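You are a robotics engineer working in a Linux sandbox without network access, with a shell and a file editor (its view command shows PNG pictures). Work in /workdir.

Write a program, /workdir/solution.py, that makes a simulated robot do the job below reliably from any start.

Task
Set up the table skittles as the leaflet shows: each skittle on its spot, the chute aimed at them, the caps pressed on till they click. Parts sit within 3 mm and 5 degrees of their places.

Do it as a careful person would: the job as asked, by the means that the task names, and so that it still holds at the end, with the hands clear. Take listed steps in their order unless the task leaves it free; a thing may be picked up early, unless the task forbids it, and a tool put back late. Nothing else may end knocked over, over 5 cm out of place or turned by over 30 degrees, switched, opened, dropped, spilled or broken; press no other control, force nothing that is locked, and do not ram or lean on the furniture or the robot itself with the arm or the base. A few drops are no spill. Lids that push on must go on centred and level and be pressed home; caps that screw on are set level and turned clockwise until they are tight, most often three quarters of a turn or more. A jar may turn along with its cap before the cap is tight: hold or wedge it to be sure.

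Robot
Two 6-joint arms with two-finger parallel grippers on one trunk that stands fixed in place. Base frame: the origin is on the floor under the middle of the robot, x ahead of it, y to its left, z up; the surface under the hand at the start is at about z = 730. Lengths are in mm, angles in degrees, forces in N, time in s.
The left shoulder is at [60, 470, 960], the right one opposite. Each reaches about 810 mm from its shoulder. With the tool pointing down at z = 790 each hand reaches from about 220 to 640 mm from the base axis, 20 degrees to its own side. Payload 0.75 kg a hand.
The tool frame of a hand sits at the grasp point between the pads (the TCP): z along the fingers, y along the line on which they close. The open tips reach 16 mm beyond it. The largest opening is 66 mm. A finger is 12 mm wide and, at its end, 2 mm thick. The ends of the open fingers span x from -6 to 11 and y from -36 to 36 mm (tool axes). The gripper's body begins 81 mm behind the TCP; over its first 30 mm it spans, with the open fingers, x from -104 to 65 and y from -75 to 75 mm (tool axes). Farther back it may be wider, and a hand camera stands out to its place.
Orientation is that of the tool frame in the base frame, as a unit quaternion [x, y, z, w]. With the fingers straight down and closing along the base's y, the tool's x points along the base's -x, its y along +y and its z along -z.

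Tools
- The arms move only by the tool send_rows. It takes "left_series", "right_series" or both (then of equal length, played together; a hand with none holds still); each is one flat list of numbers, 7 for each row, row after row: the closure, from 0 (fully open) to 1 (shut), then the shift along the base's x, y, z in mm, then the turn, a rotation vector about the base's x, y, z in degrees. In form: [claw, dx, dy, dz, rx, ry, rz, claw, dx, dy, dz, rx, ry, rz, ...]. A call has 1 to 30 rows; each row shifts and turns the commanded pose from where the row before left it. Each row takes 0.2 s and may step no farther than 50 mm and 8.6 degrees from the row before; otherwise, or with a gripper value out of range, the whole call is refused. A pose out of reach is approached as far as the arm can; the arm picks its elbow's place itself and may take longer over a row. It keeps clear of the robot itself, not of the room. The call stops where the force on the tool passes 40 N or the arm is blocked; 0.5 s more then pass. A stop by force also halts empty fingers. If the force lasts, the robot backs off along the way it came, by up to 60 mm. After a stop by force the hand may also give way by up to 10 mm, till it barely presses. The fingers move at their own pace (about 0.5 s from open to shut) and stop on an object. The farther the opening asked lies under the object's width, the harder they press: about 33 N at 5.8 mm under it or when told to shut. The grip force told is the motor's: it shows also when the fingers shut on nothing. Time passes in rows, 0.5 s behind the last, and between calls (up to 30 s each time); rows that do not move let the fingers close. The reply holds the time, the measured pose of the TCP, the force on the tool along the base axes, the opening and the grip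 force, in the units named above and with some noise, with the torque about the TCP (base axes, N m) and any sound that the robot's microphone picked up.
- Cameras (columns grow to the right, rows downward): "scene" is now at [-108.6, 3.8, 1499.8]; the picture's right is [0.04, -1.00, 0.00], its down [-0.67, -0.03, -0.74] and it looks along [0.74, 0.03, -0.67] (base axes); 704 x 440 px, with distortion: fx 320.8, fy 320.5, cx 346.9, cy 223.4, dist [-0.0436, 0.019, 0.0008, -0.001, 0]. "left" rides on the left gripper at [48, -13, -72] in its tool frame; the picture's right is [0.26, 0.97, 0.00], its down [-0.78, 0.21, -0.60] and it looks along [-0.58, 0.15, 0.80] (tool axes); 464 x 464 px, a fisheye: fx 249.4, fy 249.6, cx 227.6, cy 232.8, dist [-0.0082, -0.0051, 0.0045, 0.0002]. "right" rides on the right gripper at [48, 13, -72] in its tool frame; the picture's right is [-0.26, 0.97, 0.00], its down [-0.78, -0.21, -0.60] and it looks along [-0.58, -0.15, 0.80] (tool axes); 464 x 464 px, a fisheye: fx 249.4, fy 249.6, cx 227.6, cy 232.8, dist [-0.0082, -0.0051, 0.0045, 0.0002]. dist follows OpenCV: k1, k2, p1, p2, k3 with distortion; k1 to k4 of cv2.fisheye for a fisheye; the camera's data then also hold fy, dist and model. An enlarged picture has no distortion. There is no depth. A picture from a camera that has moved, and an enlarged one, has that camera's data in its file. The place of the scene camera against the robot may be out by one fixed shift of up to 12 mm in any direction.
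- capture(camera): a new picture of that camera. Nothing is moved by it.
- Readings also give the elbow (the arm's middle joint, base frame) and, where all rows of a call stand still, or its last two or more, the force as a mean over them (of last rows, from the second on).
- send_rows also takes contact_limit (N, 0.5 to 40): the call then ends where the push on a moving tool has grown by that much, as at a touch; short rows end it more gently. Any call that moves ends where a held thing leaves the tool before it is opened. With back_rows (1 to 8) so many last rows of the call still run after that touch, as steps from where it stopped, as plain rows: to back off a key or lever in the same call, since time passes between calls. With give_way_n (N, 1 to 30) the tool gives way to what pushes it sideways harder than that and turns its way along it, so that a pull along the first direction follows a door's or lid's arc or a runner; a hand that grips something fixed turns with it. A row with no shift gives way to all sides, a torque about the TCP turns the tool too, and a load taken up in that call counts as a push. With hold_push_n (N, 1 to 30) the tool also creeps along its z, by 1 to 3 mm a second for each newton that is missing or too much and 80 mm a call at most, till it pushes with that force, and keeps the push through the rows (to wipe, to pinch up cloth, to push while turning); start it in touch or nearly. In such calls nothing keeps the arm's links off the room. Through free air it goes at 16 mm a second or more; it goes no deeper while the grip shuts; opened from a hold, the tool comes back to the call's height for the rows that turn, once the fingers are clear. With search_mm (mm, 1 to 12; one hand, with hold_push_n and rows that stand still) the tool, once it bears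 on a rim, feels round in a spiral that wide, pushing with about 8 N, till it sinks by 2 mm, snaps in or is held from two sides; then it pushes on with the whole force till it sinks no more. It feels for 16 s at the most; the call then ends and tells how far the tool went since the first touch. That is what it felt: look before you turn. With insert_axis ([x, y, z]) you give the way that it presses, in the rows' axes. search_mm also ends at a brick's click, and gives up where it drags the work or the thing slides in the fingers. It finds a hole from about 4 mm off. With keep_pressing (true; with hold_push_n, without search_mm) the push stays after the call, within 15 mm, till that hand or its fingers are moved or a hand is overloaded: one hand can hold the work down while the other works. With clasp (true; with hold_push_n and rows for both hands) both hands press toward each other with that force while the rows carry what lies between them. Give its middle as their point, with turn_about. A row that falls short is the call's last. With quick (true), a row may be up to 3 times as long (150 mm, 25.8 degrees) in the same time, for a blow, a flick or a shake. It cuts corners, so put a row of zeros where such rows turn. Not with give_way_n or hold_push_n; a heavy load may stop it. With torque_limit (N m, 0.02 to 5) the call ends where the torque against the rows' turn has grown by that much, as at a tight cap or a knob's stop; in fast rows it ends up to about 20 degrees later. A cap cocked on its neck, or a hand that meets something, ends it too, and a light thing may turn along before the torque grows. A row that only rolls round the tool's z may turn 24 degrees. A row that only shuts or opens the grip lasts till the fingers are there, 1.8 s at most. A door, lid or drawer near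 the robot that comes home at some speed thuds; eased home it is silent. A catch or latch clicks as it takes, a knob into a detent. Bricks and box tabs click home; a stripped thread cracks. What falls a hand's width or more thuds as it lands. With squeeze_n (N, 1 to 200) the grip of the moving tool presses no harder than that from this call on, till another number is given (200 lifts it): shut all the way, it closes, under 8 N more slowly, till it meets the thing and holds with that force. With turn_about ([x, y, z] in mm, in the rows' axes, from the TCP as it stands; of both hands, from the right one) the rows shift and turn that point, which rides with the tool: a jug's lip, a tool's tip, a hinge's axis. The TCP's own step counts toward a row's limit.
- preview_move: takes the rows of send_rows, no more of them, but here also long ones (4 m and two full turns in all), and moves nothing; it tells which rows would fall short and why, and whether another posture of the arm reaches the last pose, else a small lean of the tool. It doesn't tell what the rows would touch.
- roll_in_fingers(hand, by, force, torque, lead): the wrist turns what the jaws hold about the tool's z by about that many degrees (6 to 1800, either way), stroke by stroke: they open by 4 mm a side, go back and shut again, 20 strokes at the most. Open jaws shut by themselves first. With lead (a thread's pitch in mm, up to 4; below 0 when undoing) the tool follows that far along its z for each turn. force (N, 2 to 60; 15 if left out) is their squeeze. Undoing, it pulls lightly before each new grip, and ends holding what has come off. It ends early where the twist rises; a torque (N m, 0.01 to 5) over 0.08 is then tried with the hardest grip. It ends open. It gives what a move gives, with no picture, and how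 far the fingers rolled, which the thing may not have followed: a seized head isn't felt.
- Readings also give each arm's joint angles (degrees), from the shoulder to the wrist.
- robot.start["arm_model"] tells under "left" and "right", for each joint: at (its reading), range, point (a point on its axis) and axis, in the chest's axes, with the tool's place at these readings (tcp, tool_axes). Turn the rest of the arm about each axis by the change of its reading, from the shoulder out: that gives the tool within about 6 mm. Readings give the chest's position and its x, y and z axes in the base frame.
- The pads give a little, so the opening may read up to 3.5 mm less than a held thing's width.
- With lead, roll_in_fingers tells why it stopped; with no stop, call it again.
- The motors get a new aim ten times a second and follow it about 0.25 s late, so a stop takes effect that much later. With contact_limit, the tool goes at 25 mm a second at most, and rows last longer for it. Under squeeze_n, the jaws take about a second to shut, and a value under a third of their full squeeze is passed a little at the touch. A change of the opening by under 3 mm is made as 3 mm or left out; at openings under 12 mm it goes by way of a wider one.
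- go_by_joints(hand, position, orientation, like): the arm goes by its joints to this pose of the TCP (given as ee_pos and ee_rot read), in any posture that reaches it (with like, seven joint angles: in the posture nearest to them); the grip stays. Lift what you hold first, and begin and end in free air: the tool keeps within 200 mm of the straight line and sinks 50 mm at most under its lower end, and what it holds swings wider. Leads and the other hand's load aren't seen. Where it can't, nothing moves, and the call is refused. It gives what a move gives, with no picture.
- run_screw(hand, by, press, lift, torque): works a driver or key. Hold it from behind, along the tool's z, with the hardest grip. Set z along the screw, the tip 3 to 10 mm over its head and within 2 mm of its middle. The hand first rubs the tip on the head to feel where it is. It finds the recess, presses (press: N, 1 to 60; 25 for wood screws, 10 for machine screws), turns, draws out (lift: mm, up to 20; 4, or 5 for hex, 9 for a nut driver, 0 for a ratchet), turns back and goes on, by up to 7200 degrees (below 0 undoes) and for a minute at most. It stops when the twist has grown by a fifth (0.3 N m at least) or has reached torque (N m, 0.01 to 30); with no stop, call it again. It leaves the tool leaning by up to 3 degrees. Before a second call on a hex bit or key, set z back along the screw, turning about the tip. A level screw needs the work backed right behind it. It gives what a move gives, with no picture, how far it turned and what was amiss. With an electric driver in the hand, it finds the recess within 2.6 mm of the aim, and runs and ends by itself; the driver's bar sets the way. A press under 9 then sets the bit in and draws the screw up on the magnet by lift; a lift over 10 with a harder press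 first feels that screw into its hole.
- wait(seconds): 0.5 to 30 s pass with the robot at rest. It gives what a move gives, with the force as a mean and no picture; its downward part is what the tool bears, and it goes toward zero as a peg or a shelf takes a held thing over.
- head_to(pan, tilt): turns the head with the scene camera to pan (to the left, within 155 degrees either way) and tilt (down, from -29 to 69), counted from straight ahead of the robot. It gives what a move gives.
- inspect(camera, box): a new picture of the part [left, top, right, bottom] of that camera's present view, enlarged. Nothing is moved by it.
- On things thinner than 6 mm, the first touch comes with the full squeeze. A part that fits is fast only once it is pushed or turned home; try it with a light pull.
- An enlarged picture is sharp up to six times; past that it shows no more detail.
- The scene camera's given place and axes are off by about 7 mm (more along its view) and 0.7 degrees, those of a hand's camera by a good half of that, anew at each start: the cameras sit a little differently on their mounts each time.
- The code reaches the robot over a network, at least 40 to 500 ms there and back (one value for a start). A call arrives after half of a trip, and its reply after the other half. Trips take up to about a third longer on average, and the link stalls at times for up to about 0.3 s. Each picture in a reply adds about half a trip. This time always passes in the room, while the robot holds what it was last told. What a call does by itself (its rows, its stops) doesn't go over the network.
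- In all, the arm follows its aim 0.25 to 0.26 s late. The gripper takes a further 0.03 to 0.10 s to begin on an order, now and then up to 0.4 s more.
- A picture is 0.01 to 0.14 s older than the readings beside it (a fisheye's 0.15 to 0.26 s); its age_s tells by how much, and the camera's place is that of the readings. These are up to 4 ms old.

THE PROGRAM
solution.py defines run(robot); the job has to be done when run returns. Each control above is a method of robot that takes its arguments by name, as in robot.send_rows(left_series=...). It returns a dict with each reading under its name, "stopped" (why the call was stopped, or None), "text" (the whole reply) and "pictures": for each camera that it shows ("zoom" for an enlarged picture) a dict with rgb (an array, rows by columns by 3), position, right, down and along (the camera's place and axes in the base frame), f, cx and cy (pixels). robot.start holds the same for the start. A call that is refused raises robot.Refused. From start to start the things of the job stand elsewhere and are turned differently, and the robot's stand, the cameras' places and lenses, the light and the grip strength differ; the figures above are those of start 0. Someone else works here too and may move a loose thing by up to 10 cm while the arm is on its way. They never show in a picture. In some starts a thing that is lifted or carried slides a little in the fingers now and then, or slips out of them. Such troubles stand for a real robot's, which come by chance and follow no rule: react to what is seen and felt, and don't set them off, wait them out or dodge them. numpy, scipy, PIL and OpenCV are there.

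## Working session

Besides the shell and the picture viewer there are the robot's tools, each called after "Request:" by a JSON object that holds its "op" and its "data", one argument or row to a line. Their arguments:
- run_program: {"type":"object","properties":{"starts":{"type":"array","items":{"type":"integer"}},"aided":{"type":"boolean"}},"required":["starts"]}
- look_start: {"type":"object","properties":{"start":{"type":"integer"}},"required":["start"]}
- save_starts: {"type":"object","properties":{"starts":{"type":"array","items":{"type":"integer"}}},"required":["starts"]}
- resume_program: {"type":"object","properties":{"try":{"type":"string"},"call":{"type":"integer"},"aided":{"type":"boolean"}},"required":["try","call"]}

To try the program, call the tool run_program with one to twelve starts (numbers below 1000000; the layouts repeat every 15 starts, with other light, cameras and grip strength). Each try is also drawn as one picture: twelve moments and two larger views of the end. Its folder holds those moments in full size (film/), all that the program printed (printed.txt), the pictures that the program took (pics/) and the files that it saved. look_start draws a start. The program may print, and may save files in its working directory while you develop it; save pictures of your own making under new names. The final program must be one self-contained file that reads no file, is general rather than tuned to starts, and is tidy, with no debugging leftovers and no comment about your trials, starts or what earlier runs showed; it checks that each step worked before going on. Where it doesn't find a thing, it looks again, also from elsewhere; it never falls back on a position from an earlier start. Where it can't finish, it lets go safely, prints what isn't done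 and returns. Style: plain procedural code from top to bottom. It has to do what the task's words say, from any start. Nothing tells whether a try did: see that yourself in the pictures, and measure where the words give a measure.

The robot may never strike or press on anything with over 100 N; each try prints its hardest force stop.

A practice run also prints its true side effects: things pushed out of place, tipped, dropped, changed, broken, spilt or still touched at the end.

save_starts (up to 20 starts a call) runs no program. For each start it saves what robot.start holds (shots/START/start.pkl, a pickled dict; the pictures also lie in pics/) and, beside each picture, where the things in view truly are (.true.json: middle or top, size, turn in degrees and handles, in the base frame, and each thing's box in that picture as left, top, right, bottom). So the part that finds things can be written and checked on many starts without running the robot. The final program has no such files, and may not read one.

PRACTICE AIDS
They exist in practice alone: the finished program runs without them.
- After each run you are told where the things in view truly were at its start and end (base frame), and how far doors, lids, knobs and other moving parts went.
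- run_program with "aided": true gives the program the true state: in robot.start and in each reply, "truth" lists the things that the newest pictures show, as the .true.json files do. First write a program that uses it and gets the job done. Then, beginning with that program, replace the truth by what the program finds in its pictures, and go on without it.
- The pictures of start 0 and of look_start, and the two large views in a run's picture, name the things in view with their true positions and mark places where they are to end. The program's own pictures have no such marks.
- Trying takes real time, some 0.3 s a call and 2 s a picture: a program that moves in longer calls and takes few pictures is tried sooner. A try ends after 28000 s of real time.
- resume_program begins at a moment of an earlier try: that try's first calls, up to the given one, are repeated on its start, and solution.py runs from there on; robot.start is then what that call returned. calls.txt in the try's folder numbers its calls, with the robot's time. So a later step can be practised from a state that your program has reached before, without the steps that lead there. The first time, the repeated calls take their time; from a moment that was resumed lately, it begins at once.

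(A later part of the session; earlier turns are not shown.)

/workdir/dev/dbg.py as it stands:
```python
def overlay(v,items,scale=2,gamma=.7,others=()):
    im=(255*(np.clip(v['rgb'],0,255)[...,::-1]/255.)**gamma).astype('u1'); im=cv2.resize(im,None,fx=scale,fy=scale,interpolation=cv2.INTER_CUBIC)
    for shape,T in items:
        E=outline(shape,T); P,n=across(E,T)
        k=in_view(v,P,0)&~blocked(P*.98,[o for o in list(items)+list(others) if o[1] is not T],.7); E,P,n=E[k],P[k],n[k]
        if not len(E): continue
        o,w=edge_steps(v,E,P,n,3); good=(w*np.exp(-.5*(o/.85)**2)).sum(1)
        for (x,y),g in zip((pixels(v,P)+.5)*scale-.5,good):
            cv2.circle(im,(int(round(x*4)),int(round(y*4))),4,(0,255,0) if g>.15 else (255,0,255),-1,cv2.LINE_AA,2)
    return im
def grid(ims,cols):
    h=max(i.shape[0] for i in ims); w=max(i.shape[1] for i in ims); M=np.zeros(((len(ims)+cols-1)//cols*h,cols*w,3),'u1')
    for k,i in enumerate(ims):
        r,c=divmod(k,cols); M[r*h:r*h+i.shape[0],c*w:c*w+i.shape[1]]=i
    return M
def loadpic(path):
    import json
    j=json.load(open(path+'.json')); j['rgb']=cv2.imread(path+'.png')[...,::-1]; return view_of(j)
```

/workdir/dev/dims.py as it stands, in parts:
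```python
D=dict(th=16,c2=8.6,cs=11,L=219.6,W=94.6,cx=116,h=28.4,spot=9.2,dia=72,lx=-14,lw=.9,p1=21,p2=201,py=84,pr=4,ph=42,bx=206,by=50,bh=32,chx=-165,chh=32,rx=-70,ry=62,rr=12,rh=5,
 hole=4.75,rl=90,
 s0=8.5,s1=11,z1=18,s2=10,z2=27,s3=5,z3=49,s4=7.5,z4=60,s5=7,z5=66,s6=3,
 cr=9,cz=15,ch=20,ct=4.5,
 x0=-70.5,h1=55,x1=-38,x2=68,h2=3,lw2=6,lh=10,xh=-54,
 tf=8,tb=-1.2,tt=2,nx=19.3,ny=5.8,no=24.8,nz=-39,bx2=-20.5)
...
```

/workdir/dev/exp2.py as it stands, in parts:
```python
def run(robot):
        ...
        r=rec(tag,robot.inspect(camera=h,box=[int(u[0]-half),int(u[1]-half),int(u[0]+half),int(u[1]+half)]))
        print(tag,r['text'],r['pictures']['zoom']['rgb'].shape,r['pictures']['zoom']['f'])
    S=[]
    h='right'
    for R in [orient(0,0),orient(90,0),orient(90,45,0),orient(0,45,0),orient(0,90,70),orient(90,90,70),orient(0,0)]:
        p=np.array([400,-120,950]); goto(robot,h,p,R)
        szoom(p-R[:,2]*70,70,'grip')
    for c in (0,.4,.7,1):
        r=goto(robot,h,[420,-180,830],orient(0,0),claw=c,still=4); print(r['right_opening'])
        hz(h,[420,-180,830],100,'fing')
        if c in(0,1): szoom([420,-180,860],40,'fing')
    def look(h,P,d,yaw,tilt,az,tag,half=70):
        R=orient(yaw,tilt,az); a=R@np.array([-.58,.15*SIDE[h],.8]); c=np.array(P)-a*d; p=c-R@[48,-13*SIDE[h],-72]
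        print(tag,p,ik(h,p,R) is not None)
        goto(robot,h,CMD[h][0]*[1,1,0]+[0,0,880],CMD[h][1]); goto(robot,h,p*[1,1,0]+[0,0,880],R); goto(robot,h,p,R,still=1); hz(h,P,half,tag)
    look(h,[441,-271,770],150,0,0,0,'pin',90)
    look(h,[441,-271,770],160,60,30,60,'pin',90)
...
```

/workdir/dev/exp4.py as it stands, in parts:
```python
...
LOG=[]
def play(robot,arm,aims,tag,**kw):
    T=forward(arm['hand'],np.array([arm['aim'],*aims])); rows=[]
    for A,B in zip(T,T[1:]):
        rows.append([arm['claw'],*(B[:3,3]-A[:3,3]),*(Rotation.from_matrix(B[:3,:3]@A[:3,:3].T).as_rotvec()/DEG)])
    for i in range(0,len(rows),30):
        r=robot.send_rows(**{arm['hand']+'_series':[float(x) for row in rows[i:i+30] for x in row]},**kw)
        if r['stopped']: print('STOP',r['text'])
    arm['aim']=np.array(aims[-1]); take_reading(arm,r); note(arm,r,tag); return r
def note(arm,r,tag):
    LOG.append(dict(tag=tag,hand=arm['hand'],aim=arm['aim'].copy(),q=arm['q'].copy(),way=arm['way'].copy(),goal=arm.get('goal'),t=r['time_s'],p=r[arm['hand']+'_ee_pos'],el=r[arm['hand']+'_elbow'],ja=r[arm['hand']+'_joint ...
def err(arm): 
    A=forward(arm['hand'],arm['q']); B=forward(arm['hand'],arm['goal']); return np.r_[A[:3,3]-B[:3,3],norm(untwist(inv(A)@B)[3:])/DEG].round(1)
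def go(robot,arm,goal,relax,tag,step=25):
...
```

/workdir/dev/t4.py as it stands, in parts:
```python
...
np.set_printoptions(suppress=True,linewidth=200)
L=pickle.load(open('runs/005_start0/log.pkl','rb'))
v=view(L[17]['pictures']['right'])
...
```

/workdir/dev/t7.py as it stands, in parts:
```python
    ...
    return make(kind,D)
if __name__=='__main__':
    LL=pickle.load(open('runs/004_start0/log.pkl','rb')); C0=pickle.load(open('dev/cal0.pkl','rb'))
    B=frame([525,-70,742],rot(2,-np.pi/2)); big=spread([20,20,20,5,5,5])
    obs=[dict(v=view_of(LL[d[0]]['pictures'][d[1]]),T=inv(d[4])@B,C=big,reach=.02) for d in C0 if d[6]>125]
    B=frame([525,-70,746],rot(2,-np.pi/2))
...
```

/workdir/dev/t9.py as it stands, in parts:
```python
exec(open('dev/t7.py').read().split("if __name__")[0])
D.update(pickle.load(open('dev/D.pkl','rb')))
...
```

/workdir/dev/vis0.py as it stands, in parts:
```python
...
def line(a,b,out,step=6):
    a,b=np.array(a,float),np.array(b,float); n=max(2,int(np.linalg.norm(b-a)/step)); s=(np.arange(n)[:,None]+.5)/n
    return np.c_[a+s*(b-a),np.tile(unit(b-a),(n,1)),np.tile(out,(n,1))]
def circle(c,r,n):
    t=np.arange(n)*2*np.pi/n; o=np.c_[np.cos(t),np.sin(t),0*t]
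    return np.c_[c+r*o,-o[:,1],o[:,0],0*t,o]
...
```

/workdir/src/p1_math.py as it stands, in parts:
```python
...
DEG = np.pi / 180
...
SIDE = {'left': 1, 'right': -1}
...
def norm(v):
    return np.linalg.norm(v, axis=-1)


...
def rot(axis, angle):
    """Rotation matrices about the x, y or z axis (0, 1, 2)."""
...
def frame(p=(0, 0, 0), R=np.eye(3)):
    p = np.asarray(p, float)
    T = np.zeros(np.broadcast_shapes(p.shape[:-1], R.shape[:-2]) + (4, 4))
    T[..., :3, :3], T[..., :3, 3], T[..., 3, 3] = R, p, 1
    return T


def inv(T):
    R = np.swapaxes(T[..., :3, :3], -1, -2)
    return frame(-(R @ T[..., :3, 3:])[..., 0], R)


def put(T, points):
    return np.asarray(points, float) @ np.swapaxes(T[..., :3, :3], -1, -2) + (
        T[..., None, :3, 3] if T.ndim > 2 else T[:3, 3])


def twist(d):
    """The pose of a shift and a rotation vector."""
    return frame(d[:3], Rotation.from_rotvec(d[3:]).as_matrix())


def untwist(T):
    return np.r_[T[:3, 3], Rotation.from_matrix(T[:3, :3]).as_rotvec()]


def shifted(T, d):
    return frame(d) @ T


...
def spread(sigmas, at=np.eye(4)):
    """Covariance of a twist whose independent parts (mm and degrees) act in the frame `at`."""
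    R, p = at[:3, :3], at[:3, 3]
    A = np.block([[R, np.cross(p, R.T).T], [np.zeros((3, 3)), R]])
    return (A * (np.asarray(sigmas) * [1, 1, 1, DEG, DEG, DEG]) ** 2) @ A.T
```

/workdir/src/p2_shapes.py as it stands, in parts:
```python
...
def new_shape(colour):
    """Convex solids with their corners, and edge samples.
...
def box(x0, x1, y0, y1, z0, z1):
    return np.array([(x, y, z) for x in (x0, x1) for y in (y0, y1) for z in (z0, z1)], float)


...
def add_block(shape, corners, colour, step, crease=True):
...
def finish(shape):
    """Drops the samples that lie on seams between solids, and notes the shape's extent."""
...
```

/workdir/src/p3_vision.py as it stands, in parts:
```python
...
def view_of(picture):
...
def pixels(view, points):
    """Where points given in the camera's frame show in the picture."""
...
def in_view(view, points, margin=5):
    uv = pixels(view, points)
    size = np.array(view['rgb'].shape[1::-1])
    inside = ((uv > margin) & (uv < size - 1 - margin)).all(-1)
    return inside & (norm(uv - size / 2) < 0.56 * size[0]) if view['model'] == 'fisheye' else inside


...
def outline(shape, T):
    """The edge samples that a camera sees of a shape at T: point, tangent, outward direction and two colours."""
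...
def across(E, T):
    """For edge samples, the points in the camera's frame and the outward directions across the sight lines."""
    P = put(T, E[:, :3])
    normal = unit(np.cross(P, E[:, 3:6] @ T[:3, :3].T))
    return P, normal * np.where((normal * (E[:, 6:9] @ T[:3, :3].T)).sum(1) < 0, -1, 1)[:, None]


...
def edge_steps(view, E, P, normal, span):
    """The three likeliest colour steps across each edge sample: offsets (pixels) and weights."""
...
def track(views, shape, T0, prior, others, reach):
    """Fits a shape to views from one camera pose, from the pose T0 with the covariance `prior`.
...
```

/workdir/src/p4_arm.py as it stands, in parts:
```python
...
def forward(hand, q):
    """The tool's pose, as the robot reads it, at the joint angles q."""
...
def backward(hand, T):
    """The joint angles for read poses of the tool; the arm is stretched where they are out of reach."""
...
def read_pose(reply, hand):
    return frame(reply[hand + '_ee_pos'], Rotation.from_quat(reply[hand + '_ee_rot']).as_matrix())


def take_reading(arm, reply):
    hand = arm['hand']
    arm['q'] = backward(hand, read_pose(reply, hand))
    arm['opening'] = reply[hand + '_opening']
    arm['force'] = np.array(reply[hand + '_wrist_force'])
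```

```bash
cd /workdir && head -c 1200 runs/007_start0/calls.txt | tail -c 700; python3 - <<'E'
import pickle,numpy as np
exec(open('src/p1_math.py').read()); exec(open('src/p4_arm.py').read())
np.set_printoptions(suppress=True,linewidth=250,precision=2,floatmode='fixed',sign=' ')
R=pickle.load(open('runs/007_start0/log.pkl','rb'))
d=np.degrees
for j in (4,0):
    S=[l for l in R if l['tag']==f'j{j}'][:24]
    for l in S: print(round(d(l['aim']-R[0]['aim'])[j],2),d(l['q']-S[0]['q']),np.round(np.array(l['ja'])[[0,1,3,4,5,6]]-np.array(S[0]['ja'])[[0,1,3,4,5,6]],1).tolist(),np.array(l['p'])-S[0]['p'],forward('right',l['aim'])[:3,3]-forward('right',S[0]['aim'])[:3,3])
E
```

```text
ws
27 21.3 s send_rows
28 22.1 s send_rows
29 22.8 s send_rows
30 23.6 s send_rows
31 24.4 s send_rows
32 25.2 s send_rows
33 25.9 s send_rows
34 26.7 s send_rows
35 27.5 s send_rows
36 28.2 s send_rows
37 29.0 s send_rows
38 29.7 s send_rows
39 30.5 s send_rows
40 31.2 s send_rows
41 32.0 s send_rows
42 32.7 s send_rows
43 33.5 s send_rows
44 34.2 s send_rows
45 35.0 s send_rows
46 35.8 s send_rows
47 36.5 s send_rows
48 37.3 s send_rows
49 38.0 s send_rows
50 38.8 s send_rows
51 39.5 s send_rows
52 40.3 s send_rows
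53 41.0 s send_rows
54 41.8 s send_rows
55 42.5 s send_rows
56 43.3 s send_rows
57 44.1 s send_rows
58 44.8 s send_rows
59 45.6 s send_rows
60 46.3 s send_rows
61 47.1 s send_ro0.1 [ 0.00  0.00  0.00  0.00  0.00  0.00] [0.0, 0.0, 0.0, 0.0, 0.0, 0.0] [ 0.00  0.00  0.00] [ 0.00  0.00  0.00]
0.2 [ 0.01 -0.02  0.01 -0.00  0.01  0.01] [0.0, 0.0, 0.0, 0.0, 0.0, 0.0] [-0.10  0.00  0.10] [-0.28 -0.18 -0.10]
0.3 [-0.01 -0.04  0.02  0.00  0.02 -0.01] [0.0, 0.0, 0.1, 0.0, 0.0, 0.1] [-0.10 -0.10  0.20] [-0.57 -0.35 -0.19]
0.4 [ 0.00 -0.19  0.15 -0.00  0.04  0.00] [0.0, -0.1, 0.2, 0.0, 0.0, 0.1] [-0.70 -0.40  0.60] [-0.86 -0.53 -0.29]
0.5 [-0.06 -0.18  0.17  0.15  0.34 -0.05] [0.0, -0.2, 0.2, 0.2, 0.3, -0.1] [-1.60 -1.10  0.20] [-1.14 -0.70 -0.39]
0.6 [-0.06 -0.21  0.15  0.15  0.37 -0.05] [0.0, -0.2, 0.2, 0.2, 0.4, -0.1] [-1.60 -1.10  0.40] [-1.43 -0.88 -0.48]
0.7 [-0.08 -0.22  0.16  0.16  0.39 -0.07] [0.0, -0.2, 0.2, 0.2, 0.4, -0.1] [-1.60 -1.20  0.50] [-1.71 -1.05 -0.58]
0.8 [ 0.03 -0.18  0.09 -0.29  1.11  0.36] [0.0, -0.2, 0.2, -0.2, 1.0, 0.2] [-3.20 -2.50  0.00] [-2.00 -1.23 -0.67]
0.9 [ 0.03 -0.23  0.11 -0.29  1.14  0.36] [0.0, -0.2, 0.2, -0.2, 1.1, 0.2] [-3.30 -2.60  0.20] [-2.28 -1.41 -0.76]
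1.0 [ 0.02 -0.24  0.07 -0.29  1.18  0.35] [0.0, -0.2, 0.1, -0.2, 1.1, 0.2] [-3.20 -2.60  0.40] [-2.57 -1.58 -0.86]
0.9 [ 0.04 -0.25 -0.00 -0.29  1.26  0.37] [0.0, -0.3, 0.1, -0.2, 1.1, 0.2] [-3.10 -2.40  0.80] [-2.28 -1.41 -0.76]
0.8 [ 0.04 -0.25 -0.05 -0.29  1.31  0.37] [0.0, -0.3, 0.1, -0.2, 1.1, 0.2] [-3.00 -2.30  1.00] [-2.00 -1.23 -0.67]
0.7 [-0.00 -0.30  0.01 -0.17  1.16  0.24] [0.0, -0.3, 0.1, -0.2, 1.1, 0.2] [-2.80 -2.20  1.20] [-1.71 -1.05 -0.58]
0.6 [-0.14 -0.28 -0.05  0.28  0.87 -0.22] [-0.1, -0.3, 0.1, 0.2, 0.8, -0.1] [-1.70 -1.50  1.60] [-1.43 -0.88 -0.48]
0.5 [-0.09 -0.28 -0.09 -0.09  0.87 -0.03] [-0.1, -0.3, 0.0, 0.0, 0.8, -0.1] [-1.20 -1.80  1.80] [-1.14 -0.70 -0.39]
0.4 [-0.08 -0.28 -0.11 -0.10  0.89 -0.02] [-0.1, -0.3, 0.0, 0.0, 0.8, -0.1] [-1.20 -1.70  1.90] [-0.86 -0.53 -0.29]
0.3 [-0.05 -0.30 -0.13 -0.11  0.93  0.02] [-0.1, -0.3, 0.0, 0.0, 0.7, -0.1] [-1.30 -1.50  2.10] [-0.57 -0.35 -0.19]
0.2 [-0.06 -0.36 -0.06 -0.01  0.78  0.05] [0.0, -0.4, 0.0, -0.1, 0.7, 0.1] [-1.20 -1.30  2.30] [-0.28 -0.18 -0.10]
0.1 [-0.06 -0.36 -0.08  0.01  0.80 -0.06] [0.0, -0.4, 0.0, -0.1, 0.7, 0.1] [-1.20 -1.20  2.40] [ 0.00  0.00  0.00]
0.0 [-0.06 -0.35 -0.15  0.01  0.86 -0.07] [0.0, -0.4, 0.0, -0.1, 0.7, 0.1] [-1.00 -1.10  2.60] [ 0.28  0.18  0.10]
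-0.1 [-0.01 -0.36 -0.15 -0.12 -0.19  0.04] [0.0, -0.4, 0.0, -0.1, -0.3, 0.1] [ 2.00  0.80  3.60] [ 0.57  0.35  0.20]
-0.2 [-0.02 -0.37 -0.11 -0.12 -0.22  0.03] [0.0, -0.4, 0.0, -0.1, -0.4, 0.1] [ 1.90  0.70  3.50] [ 0.85  0.53  0.30]
-0.3 [-0.00 -0.39 -0.09 -0.15 -0.23  0.18] [0.0, -0.4, 0.0, -0.1, -0.4, 0.1] [ 1.80  0.70  3.50] [ 1.14  0.70  0.40]
-0.4 [-0.05 -0.41 -0.04  0.04 -0.28  0.00] [0.0, -0.4, 0.0, -0.1, -0.4, 0.1] [ 1.70  0.70  3.50] [ 1.42  0.88  0.50]
0.06 [ 0.00  0.00  0.00  0.00  0.00  0.00] [0.0, 0.0, 0.0, 0.0, 0.0, 0.0] [ 0.00  0.00  0.00] [ 0.00  0.00  0.00]
0.12 [-0.01 -0.02  0.01  0.00  0.01 -0.02] [0.0, -0.1, 0.0, 0.0, 0.0, 0.0] [ 0.00 -0.10  0.10] [-0.23  0.38  0.00]
0.18 [-0.04 -0.04  0.03  0.01  0.00 -0.05] [0.0, -0.1, 0.1, 0.0, 0.0, 0.0] [ 0.00 -0.30  0.10] [-0.46  0.75  0.00]
0.24 [-0.05 -0.05  0.04  0.02  0.02 -0.06] [0.0, -0.1, 0.1, -0.1, 0.0, 0.0] [ 0.00 -0.40  0.20] [-0.69  1.13  0.00]
0.3 [-0.04 -0.08  0.13  0.50 -0.37 -0.97] [0.0, -0.1, 0.1, 0.5, -0.3, -0.9] [ 0.00  1.00  0.20] [-0.93  1.51  0.00]
0.36 [-0.06 -0.09  0.20  0.56 -0.32 -1.02] [0.0, -0.1, 0.2, 0.5, -0.3, -0.9] [-0.50  0.70 -0.10] [-1.16  1.88  0.00]
0.42 [-0.01 -0.13  0.22  0.33 -0.38 -0.82] [0.0, -0.2, 0.3, 0.3, -0.3, -0.7] [-0.30  0.60  0.10] [-1.39  2.26  0.00]
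0.48 [-0.03 -0.16  0.26  0.50 -0.41 -0.95] [0.1, -0.2, 0.3, 0.3, -0.3, -0.7] [-0.50  0.80  0.20] [-1.63  2.63  0.00]
0.54 [ 0.17 -0.21  0.35  0.43 -0.46 -0.71] [0.3, -0.2, 0.3, 0.3, -0.3, -0.4] [-1.50  1.70  0.10] [-1.86  3.01  0.00]
0.6 [ 0.17 -0.22  0.35  0.43 -0.44 -0.71] [0.3, -0.2, 0.3, 0.3, -0.3, -0.4] [-1.50  1.70  0.20] [-2.09  3.38  0.00]
0.54 [ 0.18 -0.22  0.33  0.43 -0.42 -0.69] [0.3, -0.2, 0.3, 0.2, -0.3, -0.4] [-1.50  1.80  0.30] [-1.86  3.01  0.00]
0.48 [ 0.19 -0.23  0.35  0.42 -0.43 -0.68] [0.3, -0.3, 0.3, 0.2, -0.3, -0.4] [-1.60  1.80  0.30] [-1.63  2.63  0.00]
0.42 [ 0.18 -0.25  0.35  0.43 -0.41 -0.70] [0.3, -0.3, 0.3, 0.2, -0.3, -0.4] [-1.60  1.70  0.40] [-1.39  2.26  0.00]
0.36 [ 0.18 -0.28  0.34  0.43 -0.38 -0.70] [0.3, -0.3, 0.3, 0.2, -0.3, -0.4] [-1.60  1.70  0.60] [-1.16  1.88  0.00]
0.3 [ 0.19 -0.33  0.41  0.19 -0.48 -0.41] [0.2, -0.3, 0.3, 0.2, -0.3, -0.5] [-1.40  1.30  0.70] [-0.93  1.51  0.00]
0.24 [ 0.09 -0.32  0.37  0.22 -0.45 -0.54] [0.1, -0.3, 0.4, 0.2, -0.3, -0.6] [-0.90  0.80  0.80] [-0.69  1.13  0.00]
0.18 [ 0.09 -0.32  0.37  0.22 -0.45 -0.54] [0.1, -0.3, 0.4, 0.2, -0.3, -0.6] [-0.90  0.80  0.80] [-0.46  0.75  0.00]
0.12 [-0.08 -0.37  0.40  0.28 -0.43 -0.74] [0.0, -0.4, 0.4, 0.3, -0.3, -0.8] [-0.50 -0.20  1.00] [-0.23  0.38  0.00]
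0.06 [-0.08 -0.39  0.39  0.28 -0.39 -0.74] [0.0, -0.4, 0.4, 0.3, -0.3, -0.8] [-0.50 -0.20  1.20] [ 0.00  0.00  0.00]
0.0 [-0.18 -0.39  0.46  0.30 -0.47 -0.74] [-0.1, -0.4, 0.4, 0.3, -0.2, -0.7] [-0.30 -0.90  0.90] [ 0.23 -0.38  0.00]
-0.06 [-0.30 -0.38  0.32  0.36 -0.23 -0.77] [-0.3, -0.4, 0.4, 0.3, -0.2, -0.7] [ 0.10 -1.50  1.30] [ 0.46 -0.75  0.00]
-0.12 [-0.31 -0.39  0.29  0.37 -0.19 -0.78] [-0.3, -0.4, 0.3, 0.3, -0.2, -0.7] [ 0.20 -1.50  1.50] [ 0.69 -1.13  0.00]
-0.18 [-0.40 -0.45  0.39  0.31 -0.33 -0.61] [-0.4, -0.4, 0.3, 0.4, -0.2, -0.7] [ 0.60 -2.20  1.60] [ 0.92 -1.51  0.00]
-0.24 [-0.45 -0.46  0.38  0.33 -0.32 -0.68] [-0.4, -0.4, 0.3, 0.4, -0.2, -0.8] [ 0.80 -2.50  1.70] [ 1.15 -1.89  0.00]
```

```bash
cd /workdir && python3 - <<'E'
import pickle,numpy as np
exec(open('src/p1_math.py').read()); exec(open('src/p4_arm.py').read())
np.set_printoptions(suppress=True,linewidth=250,precision=2,floatmode='fixed',sign=' ')
R=pickle.load(open('runs/007_start0/log.pkl','rb'))
ja=np.array([l['ja'] for l in R])[:,[0,1,3,4,5,6]]
for i in list(range(4,30))+list(range(108,132)):
    l=R[i]; T=forward('right',l['aim']); r=Rotation.from_matrix(T[:3,:3])
    j=ja[i]-ja[i-1]
    print(l['tag'],T[:3,3],r.as_quat()*100,r.as_euler('xyz',True),' '.join(f'{x:+.1f}' if abs(x)>.15 else '  . ' for x in j),l['M'])
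E
```

```text
j0 [ 419.77 -249.62  880.00] [-25.71  95.75   3.38  12.61] [-180.00   15.00 -149.94]   .    .    .    .    .    .  [-0.05, 0.08, -0.04]
j0 [ 419.54 -249.25  880.00] [-25.76  95.74   3.39  12.60] [-180.00   15.00 -149.88]   .    .    .    .    .    .  [-0.05, 0.06, -0.02]
j0 [ 419.31 -248.87  880.00] [-25.81  95.73   3.40  12.60] [-180.00   15.00 -149.82]   .    .    .    .    .    .  [0.02, 0.01, -0.03]
j0 [ 419.08 -248.49  880.00] [-25.86  95.71   3.40  12.60] [-180.00   15.00 -149.76]   .    .    .    .    .    .  [-0.06, 0.05, 0.0]
j0 [ 418.84 -248.12  880.00] [-25.91  95.70   3.41  12.60] [-180.00   15.00 -149.70]   .    .    .  +0.6 -0.3 -0.9 [-0.06, 0.08, -0.01]
j0 [ 418.61 -247.74  880.00] [-25.96  95.69   3.42  12.60] [-180.00   15.00 -149.64]   .    .    .    .    .    .  [-0.03, 0.08, 0.01]
j0 [ 418.38 -247.37  880.00] [-26.01  95.67   3.42  12.60] [-180.00   15.00 -149.58]   .    .    .  -0.2   .  +0.2 [-0.04, 0.07, -0.01]
j0 [ 418.14 -246.99  880.00] [-26.06  95.66   3.43  12.59] [ 180.00   15.00 -149.52]   .    .    .    .    .    .  [-0.05, 0.07, 0.0]
j0 [ 417.91 -246.62  880.00] [-26.11  95.64   3.44  12.59] [-180.00   15.00 -149.46] +0.2   .    .    .    .  +0.3 [-0.03, 0.01, 0.0]
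j0 [ 417.68 -246.24  880.00] [-26.16  95.63   3.44  12.59] [-180.00   15.00 -149.40]   .    .    .    .    .    .  [0.01, 0.04, -0.03]
j0 [ 417.91 -246.62  880.00] [-26.11  95.64   3.44  12.59] [-180.00   15.00 -149.46]   .    .    .    .    .    .  [-0.03, 0.06, -0.02]
j0 [ 418.14 -246.99  880.00] [-26.06  95.66   3.43  12.59] [ 180.00   15.00 -149.52]   .    .    .    .    .    .  [-0.01, 0.02, -0.02]
j0 [ 418.38 -247.37  880.00] [-26.01  95.67   3.42  12.60] [-180.00   15.00 -149.58]   .    .    .    .    .    .  [0.03, 0.03, -0.01]
j0 [ 418.61 -247.74  880.00] [-25.96  95.69   3.42  12.60] [-180.00   15.00 -149.64]   .    .    .    .    .    .  [0.02, -0.01, 0.03]
j0 [ 418.84 -248.12  880.00] [-25.91  95.70   3.41  12.60] [-180.00   15.00 -149.70]   .    .    .    .    .    .  [0.0, 0.03, 0.02]
j0 [ 419.08 -248.49  880.00] [-25.86  95.71   3.40  12.60] [-180.00   15.00 -149.76]   .    .    .    .    .    .  [0.0, 0.0, -0.01]
j0 [ 419.31 -248.87  880.00] [-25.81  95.73   3.40  12.60] [-180.00   15.00 -149.82]   .    .    .    .    .    .  [-0.03, -0.03, 0.01]
j0 [ 419.54 -249.25  880.00] [-25.76  95.74   3.39  12.60] [-180.00   15.00 -149.88]   .    .    .    .    .  -0.2 [0.0, 0.0, 0.0]
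j0 [ 419.77 -249.62  880.00] [-25.71  95.75   3.38  12.61] [-180.00   15.00 -149.94]   .    .    .    .    .    .  [-0.03, -0.02, 0.03]
j0 [ 420.00 -250.00  880.00] [-25.66  95.77   3.38  12.61] [ 180.00   15.00 -150.00]   .    .    .    .    .    .  [0.03, -0.12, 0.01]
j0 [ 420.23 -250.38  880.00] [-25.61  95.78   3.37  12.61] [-180.00   15.00 -150.06] -0.2   .    .    .    .    .  [0.03, -0.06, 0.04]
j0 [ 420.46 -250.75  880.00] [-25.56  95.79   3.37  12.61] [-180.00   15.00 -150.12]   .    .    .    .    .    .  [-0.02, -0.07, 0.02]
j0 [ 420.69 -251.13  880.00] [-25.51  95.81   3.36  12.61] [-180.00   15.00 -150.18]   .    .    .    .    .    .  [0.02, -0.05, 0.05]
j0 [ 420.92 -251.51  880.00] [-25.46  95.82   3.35  12.61] [-180.00   15.00 -150.24]   .    .    .    .    .    .  [0.0, -0.07, 0.0]
j0 [ 421.15 -251.89  880.00] [-25.41  95.83   3.35  12.62] [-180.00   15.00 -150.30] -0.2   .    .    .    .    .  [0.02, -0.06, 0.0]
j0 [ 421.38 -252.27  880.00] [-25.36  95.85   3.34  12.62] [-180.00   15.00 -150.36]   .    .    .    .    .    .  [-0.01, -0.12, 0.03]
j4 [ 425.65 -250.72  889.02] [-25.21  95.72   3.64  13.70] [ 179.96   16.30 -150.49]   .    .    .    .    .    .  [0.02, -0.01, 0.04]
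j4 [ 425.36 -250.90  888.92] [-25.22  95.74   3.62  13.62] [ 179.97   16.20 -150.49]   .    .    .    .    .    .  [0.05, 0.0, -0.01]
j4 [ 425.08 -251.07  888.82] [-25.22  95.75   3.59  13.53] [ 179.97   16.10 -150.49]   .    .    .    .    .    .  [0.05, 0.02, -0.01]
j4 [ 424.79 -251.25  888.73] [-25.22  95.76   3.57  13.45] [ 179.97   16.00 -150.49]   .    .    .    .    .    .  [-0.03, 0.03, -0.02]
j4 [ 424.51 -251.42  888.63] [-25.23  95.77   3.54  13.37] [ 179.98   15.90 -150.49]   .    .    .  +0.2 +0.3 -0.2 [0.02, -0.09, -0.02]
j4 [ 424.22 -251.60  888.54] [-25.23  95.78   3.52  13.29] [ 179.98   15.80 -150.49]   .    .    .    .    .    .  [0.04, -0.08, 0.01]
j4 [ 423.94 -251.78  888.44] [-25.23  95.80   3.49  13.20] [ 179.98   15.70 -150.49]   .    .    .    .    .    .  [0.01, -0.06, -0.02]
j4 [ 423.65 -251.95  888.35] [-25.23  95.81   3.47  13.12] [ 179.99   15.60 -150.49]   .    .    .  -0.4 +0.6 +0.3 [0.11, -0.05, 0.01]
j4 [ 423.36 -252.13  888.25] [-25.24  95.82   3.44  13.04] [ 179.99   15.50 -150.49]   .    .    .    .    .    .  [0.05, -0.06, -0.02]
j4 [ 423.08 -252.30  888.16] [-25.24  95.83   3.42  12.96] [ 179.99   15.40 -150.49]   .    .    .    .    .    .  [0.05, -0.03, -0.01]
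j4 [ 423.36 -252.13  888.25] [-25.24  95.82   3.44  13.04] [ 179.99   15.50 -150.49]   .    .    .    .    .    .  [0.02, 0.04, -0.03]
j4 [ 423.65 -251.95  888.35] [-25.23  95.81   3.47  13.12] [ 179.99   15.60 -150.49]   .    .    .    .    .    .  [0.07, -0.02, 0.02]
j4 [ 423.94 -251.78  888.44] [-25.23  95.80   3.49  13.20] [ 179.98   15.70 -150.49]   .    .    .    .    .    .  [0.04, -0.04, 0.03]
j4 [ 424.22 -251.60  888.54] [-25.23  95.78   3.52  13.29] [ 179.98   15.80 -150.49]   .    .    .  +0.4 -0.3 -0.3 [-0.02, 0.08, 0.0]
j4 [ 424.51 -251.42  888.63] [-25.23  95.77   3.54  13.37] [ 179.98   15.90 -150.49]   .    .    .  -0.2   .    .  [-0.04, 0.06, -0.01]
j4 [ 424.79 -251.25  888.73] [-25.22  95.76   3.57  13.45] [ 179.97   16.00 -150.49]   .    .    .    .    .    .  [-0.04, 0.08, -0.01]
j4 [ 425.08 -251.07  888.82] [-25.22  95.75   3.59  13.53] [ 179.97   16.10 -150.49]   .    .    .    .    .    .  [0.01, 0.04, 0.0]
j4 [ 425.36 -250.90  888.92] [-25.22  95.74   3.62  13.62] [ 179.97   16.20 -150.49]   .    .    .    .    .  +0.2 [-0.05, 0.09, -0.01]
j4 [ 425.65 -250.72  889.02] [-25.21  95.72   3.64  13.70] [ 179.96   16.30 -150.49]   .    .    .    .    .    .  [-0.04, 0.07, -0.01]
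j4 [ 425.93 -250.54  889.12] [-25.21  95.71   3.67  13.78] [ 179.96   16.40 -150.49]   .    .    .    .    .    .  [-0.01, 0.02, 0.01]
j4 [ 426.22 -250.37  889.21] [-25.21  95.70   3.69  13.87] [ 179.95   16.50 -150.49]   .    .    .    .  -1.0   .  [-0.07, 0.07, -0.04]
j4 [ 426.50 -250.19  889.31] [-25.21  95.69   3.72  13.95] [ 179.95   16.60 -150.49]   .    .    .    .    .    .  [-0.06, 0.08, 0.04]
j4 [ 426.79 -250.02  889.41] [-25.20  95.68   3.74  14.03] [ 179.95   16.70 -150.49]   .    .    .    .    .    .  [-0.03, -0.03, 0.04]
j4 [ 427.07 -249.84  889.51] [-25.20  95.66   3.77  14.11] [ 179.94   16.80 -150.49]   .    .    .    .    .    .  [-0.03, -0.05, 0.02]
```

```bash
cd /workdir && python3 - <<'E'
s=open('dev/exp4.py').read().split('def go(')[0]
s+='''
def orient(yaw,tilt,az): return rot(2,az*DEG)@rot(1,-tilt*DEG)@rot(2,(yaw-az)*DEG)@np.diag([-1.,1,-1])
def glide(robot,arm,poses,tag,step=25,learn=True):
    h=arm['hand']; aims=[]
    for T in poses:
        goal=backward(h,T); q0=arm['goal']; d=goal-q0
        n=int(np.ceil(max(norm(forward(h,q0)[:3,3]-T[:3,3])/step,abs(d).sum()/(6*DEG),1e-3)))
        for k in range(n):
            arm['way']=np.clip(arm['way']+d/n/(0.15*DEG),-1,1)
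            aims.append(q0+d*(k+1)/n+arm['bias']+arm['way']*arm['slack'])
        arm['goal']=goal
    play(robot,arm,aims+aims[-1:],tag)
    A=forward(h,arm['q']); e=untwist(inv(A)@T)
    if learn:
        g=arm['gain']; arm['bias']=arm['bias']+backward(h,T@twist(e*[g,g,g,.5,.5,.5]))-goal
    return err(arm)
def run(robot):
    np.set_printoptions(suppress=True,linewidth=200)
    rng=np.random.default_rng(0)
    for h in ['left','right']:
        s=SIDE[h]
        arm=dict(hand=h,claw=0.,way=np.zeros(6),bias=np.array([0,-1.1,-.3,0,0,0])*DEG)
        T=frame([300,480*s,1050],orient(0,0,0))
        r=robot.go_by_joints(hand=h,position=list(T[:3,3]),orientation=list(Rotation.from_matrix(T[:3,:3]).as_quat()))
        take_reading(arm,r); arm['aim']=backward(h,T); arm['goal']=arm['q']; note(arm,r,'gbj')
        for mode,slack in enumerate([[.08,.9,.22,.05,.1,.05],[0,.8,0,0,0,0],[.12,.9,.35,.1,.2,.1]]):
          arm['slack']=np.array(slack)*DEG
          for k,(p,o) in enumerate([([400,250*s,900],(-30*s,0,0)),([590,100*s,900],(-35*s,33,-35*s)),([330,20*s,900],(0,10,-60*s))]):
            T=frame(p,orient(*o)); arm['gain']=1; out=[glide(robot,arm,[shifted(T,[0,0,30]),T],'far',35)]
            T=shifted(T,[0,0,-25]); out.append(glide(robot,arm,[T],'down',10)); arm['gain']=.7
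            for i in range(3): T=shifted(T,[*rng.normal(0,1,2),0]); out.append(glide(robot,arm,[shifted(T,[0,0,8]),T],'bounce',4))
            for i in range(3): T=shifted(T,[*rng.normal(0,1,2),-5]); out.append(glide(robot,arm,[T],'step',3))
            T=shifted(T,[0,0,-20]); out.append(glide(robot,arm,[T],'down2',5))
            out.append(glide(robot,arm,[shifted(T,[0,0,20])],'up',5,False))
            for l in LOG[-10:]: l['mode']=mode
            for l,o in zip(LOG[-10:],out): l['err']=o
        if h=='left': glide(robot,arm,[frame([300,480*s,1050],orient(0,0,0))],'far',35)
    pickle.dump(LOG,open('log.pkl','wb'))
'''
open('dev/exp5.py','w').write(s)
E
cat src/p1_math.py src/p4_arm.py dev/exp5.py > solution.py
```

```text
(no output)
```

Request:
{"op": "run_program", "data": {
  "starts": [0]
}}

```text
start 0: the program ran to its end; ended at 344 s after 184 calls; force stops 0; side effects: none; picture: runs/008_start0/film.png
truly, at the start (base frame, mm): skittle board middle [525.0, -70.0, 759.0], turned -90.0 degrees; side rail middle [656.0, 55.0, 745.0], turned -92.0 degrees; side rail middle [663.0, -181.0, 745.0], turned -92.0 degrees; green back board middle [778.0, -389.0, 755.0], turned 44.0 degrees; red chute middle [733.0, 377.0, 762.0], turned 153.0 degrees; pale skittle middle [514.0, 222.0, 766.0], turned 55.0 degrees; pale skittle middle [459.0, 215.0, 766.0], turned 146.0 degrees; pale skittle middle [463.0, 317.0, 766.0], turned 124.0 degrees; pale skittle middle [585.0, 218.0, 766.0], turned -116.0 degrees; red skittle middle [638.0, 224.0, 766.0], turned -178.0 degrees; pale skittle middle [509.0, 290.0, 766.0], turned -72.0 degrees; pale skittle middle [362.0, 203.0, 766.0], turned 10.0 degrees; pale skittle middle [393.0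, 139.0, 766.0], turned -105.0 degrees; pale skittle middle [287.0, 284.0, 766.0], turned -173.0 degrees; cream ball middle [518.0, -337.0, 744.0], turned -151.0 degrees; cream ball middle [366.0, -224.0, 744.0], turned -175.0 degrees
truly, at the end (base frame, mm): skittle board middle [525.0, -70.0, 759.0], turned -90.0 degrees; side rail middle [656.0, 55.0, 745.0], turned -92.0 degrees; side rail middle [663.0, -181.0, 745.0], turned -92.0 degrees; green back board middle [778.0, -389.0, 755.0], turned 44.0 degrees; red chute middle [733.0, 377.0, 762.0], turned 153.0 degrees; pale skittle middle [514.0, 222.0, 766.0], turned 55.0 degrees; pale skittle middle [459.0, 215.0, 766.0], turned 146.0 degrees; pale skittle middle [463.0, 317.0, 766.0], turned 124.0 degrees; pale skittle middle [585.0, 218.0, 766.0], turned -116.0 degrees; red skittle middle [638.0, 224.0, 766.0], turned -178.0 degrees; pale skittle middle [509.0, 290.0, 766.0], turned -72.0 degrees; pale skittle middle [362.0, 203.0, 766.0], turned 10.0 degrees; pale skittle middle [393.0, 139.0, 766.0], turned -105.0 degrees; pale skittle middle [287.0, 284.0, 766.0], turned -173.0 degrees; cream ball middle [518.0, -337.0, 744.0], turned -151.0 degrees; cream ball middle [366.0, -224.0, 744.0], turned -175.0 degrees
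```

```bash
cd /workdir && python3 - <<'E'
import pickle,numpy as np
np.set_printoptions(suppress=True,linewidth=250,precision=2,floatmode='fixed',sign=' ')
R=pickle.load(open('runs/008_start0/log.pkl','rb'))
for m in range(3):
    for t in ['far','down','bounce','step','down2','up']:
        e=np.array([l['err'] for l in R if l.get('mode')==m and l['tag']==t])
        print(m,f'{t:7s}','rms xy %.2f z %.2f (mean %.2f) rot %.2f  max xy %.1f'%(np.sqrt((e[:,:2]**2).sum(1).mean()),np.sqrt((e[:,2]**2).mean()),e[:,2].mean(),e[:,3].mean(),np.hypot(e[:,0],e[:,1]).max()))
E
```

```text
0 far     rms xy 1.46 z 2.41 (mean -1.13) rot 0.32  max xy 3.0
0 down    rms xy 0.85 z 1.24 (mean 0.75) rot 0.23  max xy 1.6
0 bounce  rms xy 1.11 z 1.66 (mean -0.81) rot 0.27  max xy 2.4
0 step    rms xy 1.13 z 1.25 (mean 0.61) rot 0.22  max xy 2.0
0 down2   rms xy 1.25 z 1.17 (mean 0.42) rot 0.30  max xy 2.0
0 up      rms xy 2.69 z 7.57 (mean -7.03) rot 0.72  max xy 3.7
1 far     rms xy 2.07 z 3.24 (mean 0.25) rot 0.53  max xy 2.6
1 down    rms xy 1.05 z 0.78 (mean 0.12) rot 0.28  max xy 1.5
1 bounce  rms xy 1.61 z 1.65 (mean -0.67) rot 0.30  max xy 3.0
1 step    rms xy 1.16 z 1.19 (mean 0.32) rot 0.27  max xy 2.3
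1 down2   rms xy 1.39 z 1.05 (mean 0.82) rot 0.23  max xy 2.7
1 up      rms xy 3.87 z 10.47 (mean -10.03) rot 0.95  max xy 5.4
2 far     rms xy 1.70 z 2.06 (mean -1.05) rot 0.32  max xy 2.4
2 down    rms xy 1.21 z 0.93 (mean -0.28) rot 0.33  max xy 1.8
2 bounce  rms xy 1.24 z 1.48 (mean -0.49) rot 0.27  max xy 2.2
2 step    rms xy 1.28 z 1.30 (mean 0.19) rot 0.26  max xy 3.0
2 down2   rms xy 1.56 z 1.23 (mean 0.78) rot 0.32  max xy 2.9
2 up      rms xy 1.62 z 6.21 (mean -5.42) rot 0.47  max xy 2.3
```

```bash
cd /workdir
cat > dev/t10.py <<'E'
exec(open('dev/t7.py').read().split("if __name__")[0]); exec(open('src/p4_arm.py').read())
from scipy.optimize import least_squares
L=pickle.load(open('runs/005_start0/log.pkl','rb'))
B=[box(-16,16,-75,75,-112,-81),box(-25,25,-30,30,-200,-100),box(-104,-60,-23,23,-125,-86),box(-60,-16,-20,20,-135,-100),box(36,65,0,27,-95,-66)]
ims=[]
for i,l in enumerate(L):
    if l['tag']=='grip':
        m=[x for x in L[:i] if 'right_ee_pos' in x][-1]; v=view_of(l['pictures']['zoom']); T=inv(v['T'])@read_pose(m,'right')@twist(np.array([0,0,0,0,0,0.]))
        im=(255*(np.clip(v['rgb'],0,255)[...,::-1]/255.)**.5).astype('u1').copy()
        for b in B:
            u=pixels(v,put(T,b))
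            for a in range(8):
                for k in (1,2,4):
                    if a&k==0: cv2.line(im,tuple(u[a].astype(int)),tuple(u[a+k].astype(int)),(0,255,255),1,cv2.LINE_AA)
        for y in(-33,33): cv2.circle(im,tuple(pixels(v,put(T,[3,y,16])).astype(int)),3,(0,0,255),-1)
        ims.append(im[:,120:590])
cv2.imwrite('v/a.png',cv2.resize(grid(ims[:6],3),None,fx=1.3,fy=1.3))
E
python3 dev/t10.py
```

```text
(no output)
```

View /workdir/v/a.png

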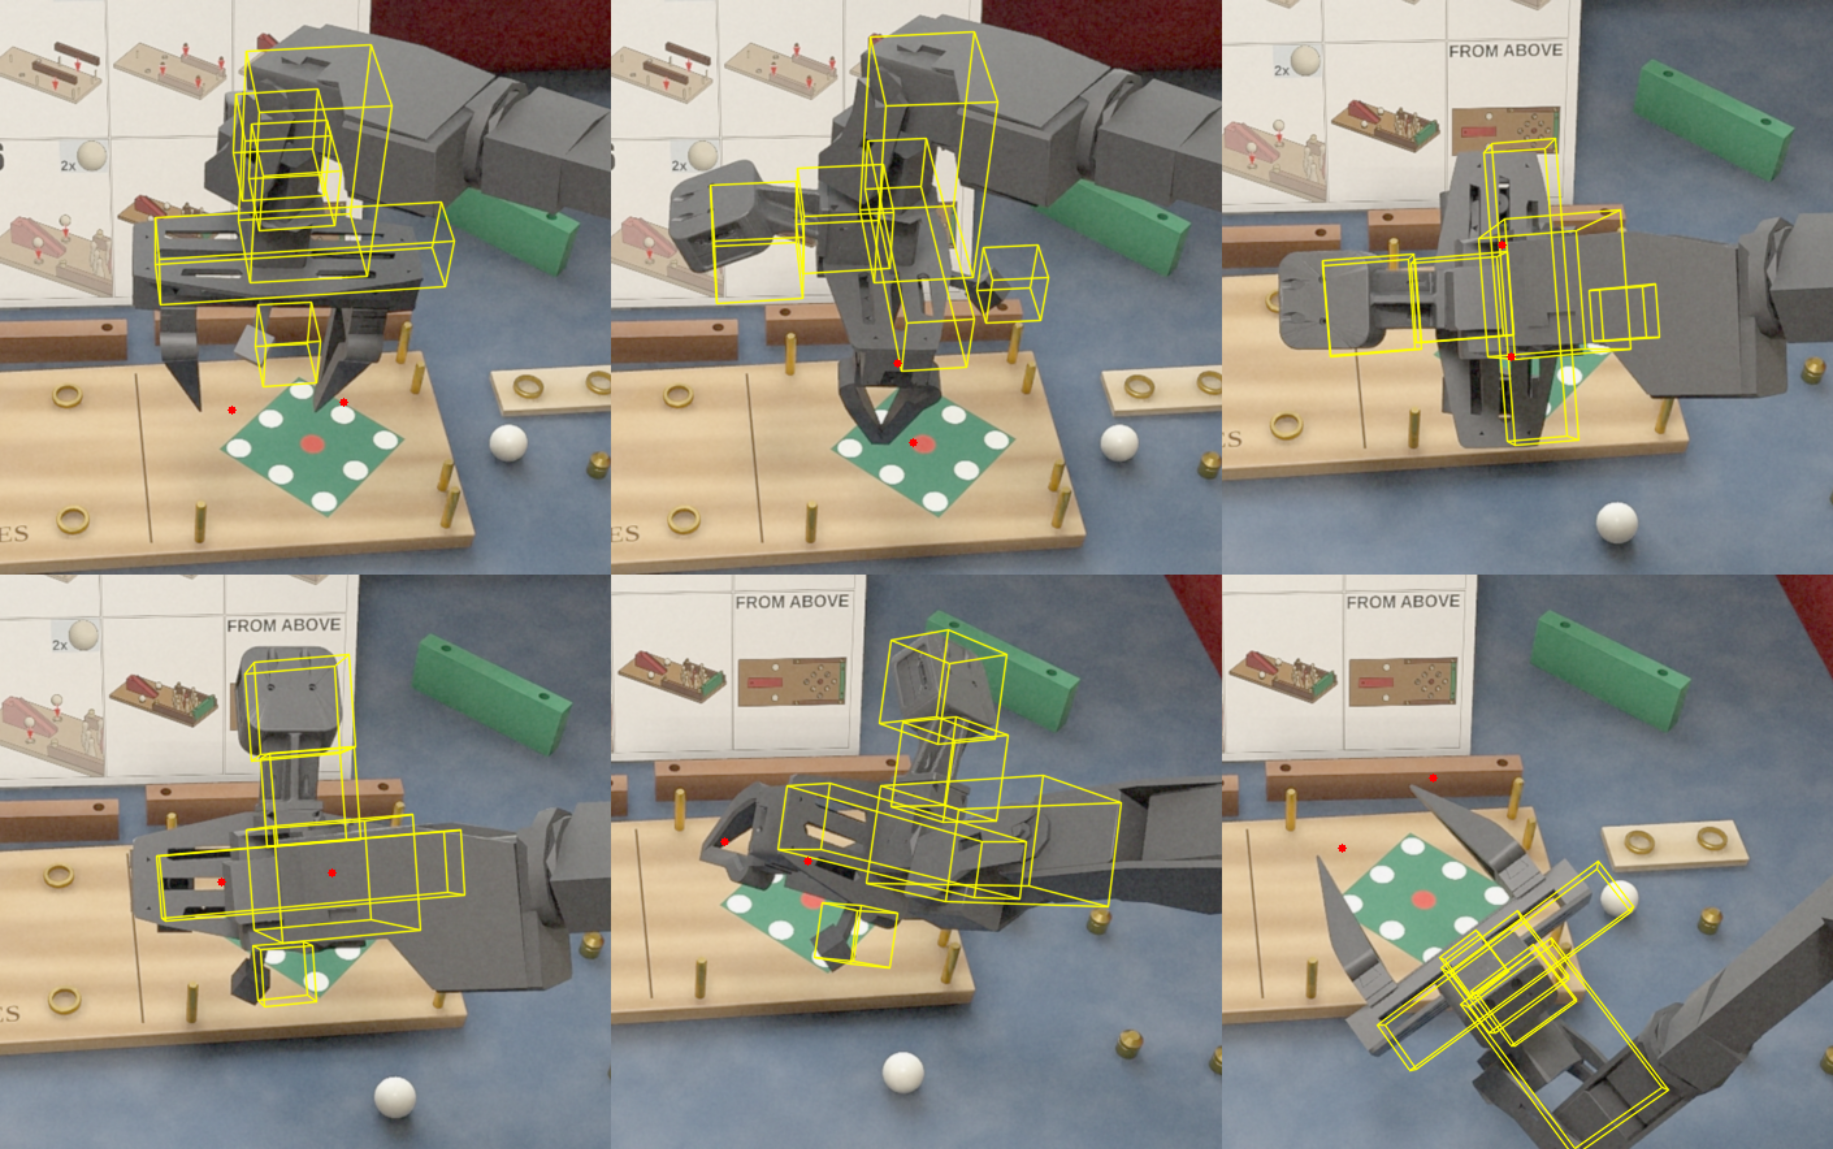

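```bash
cd /workdir && cat > dev/t11.py <<'E'
exec(open('dev/t7.py').read().split("if __name__")[0]); exec(open('src/p4_arm.py').read())
from scipy.spatial import cKDTree
L=pickle.load(open('runs/005_start0/log.pkl','rb'))
def fing(D,op):
    globals().update(D); s=new_shape('finger')
    for a in(-1,1):
        P=np.array([(tb,0,16),(tf,0,16),(tb,tt,16),(tf,tt,16),(nx,ny,nz),(nx,no,nz),(bx2,ny,nz),(bx2,no,nz)])+[0,op/2+g0,0]
        add_block(s,P*[1,a,1],'finger',1.5,False)
    s=finish(s); s['edges']=s['edges'][s['edges'][:,2]>-25]; return s
D['g0']=0.
obs=[]
for i,l in enumerate(L):
    if l['tag'] in('fingraw','fing') and l['pictures']:
        m=[x for x in L[:i] if 'right_ee_pos' in x][-1]; v=view_of(list(l['pictures'].values())[0])
        if v['T'][2,3]>1200: continue
        obs.append(dict(v=v,op=m['right_opening'],M=inv(read_pose(m,'right'))@v['T']))
T=inv(obs[0]['M'])@frame([0,0,-4.4]); keys='tf tt nx ny no bx2 g0'.split()
for it in range(12):
    H=np.diag([1/9]*3+[1/.008**2]*3+[1.]*len(keys)); g=np.zeros(len(H)); g[:6]=-H[:6,:6]@untwist(obs[0]['M']@T)
    for o in obs:
        v=o['v']; s=fing(D,o['op']); E=outline(s,T); P,n=across(E,T); k=in_view(v,P); sp=max(3,int(v['f']*.04/(1+it)))
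        off,w=edge_steps(v,E[k],P[k],n[k],sp); b=w*np.exp(-.5*(off/(.5*sp))**2); res=(b*off).sum(1)/(b.sum(1)+1e-9); W=b.sum(1)/(b.sum(1)+.15)
        gain=v['f']/norm(P[k]); no_=n[k]@T[:3,:3]; J=np.c_[no_,np.cross(E[k,:3],no_)]*gain[:,None]; K=[]
        for key in keys:
            E2=outline(fing({**D,key:D[key]+1e-4},o['op']),T); dd,ii=cKDTree(E2[:,:3]).query(E[k,:3]); K.append(((E2[ii,:3]-E[k,:3])*no_).sum(1)*gain/1e-4*(dd<.002))
        A=np.c_[J,np.array(K).T]; H+=(A.T*W)@A; g+=(A.T*W)@res
    dx=np.linalg.solve(H,g); T=T@twist(dx[:6])
    if it>3:
        for k,x in zip(keys,dx[6:]): D[k]+=x
print({k:round(float(D[k]),2) for k in keys},untwist(obs[0]['M']@T).round(3))
for o in obs:
    r=track([o['v']],fing(D,o['op']),inv(o['M']),spread([3,3,3,.4,.4,.4],o['M']),[],.06); print(o['op'],o['v']['f'],untwist(o['M']@r['T']).round(3),round(r['share'],2),r['seen'])
cv2.imwrite('v/a.png',grid([overlay(o['v'],[(fing(D,o['op']),T)],1.1,.5) for o in obs],4))
E
python3 dev/t11.py
```

```text
{'tf': 10.24, 'tt': 0.97, 'nx': 23.75, 'ny': 6.3, 'no': 25.64, 'bx2': -16.13, 'g0': 0.26} [-10.264  -0.075   0.331  -0.011   0.806  -0.025]
66.0 249.4 [-2.765 -0.273 -3.843 -0.013  0.039 -0.004] 0.74 138
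66.0 509.1 [-2.37   0.167 -4.219 -0.003  0.006  0.   ] 0.64 72
39.9 249.4 [-2.559 -0.3   -3.745 -0.017  0.031 -0.007] 0.83 138
39.9 509.7 [-2.603 -0.31  -3.756 -0.028  0.032 -0.019] 0.81 114
20.1 249.4 [-4.293 -0.119  0.032  0.003  0.037  0.006] 0.67 138
20.1 509.7 [-5.052 -0.306  1.982  0.009  0.045  0.013] 0.67 135
0.0 249.4 [-4.505 -1.288 -0.247 -0.     0.027 -0.042] 0.75 107
0.0 510.6 [-4.166 -1.79  -1.768  0.003 -0.001 -0.006] 0.43 111
```

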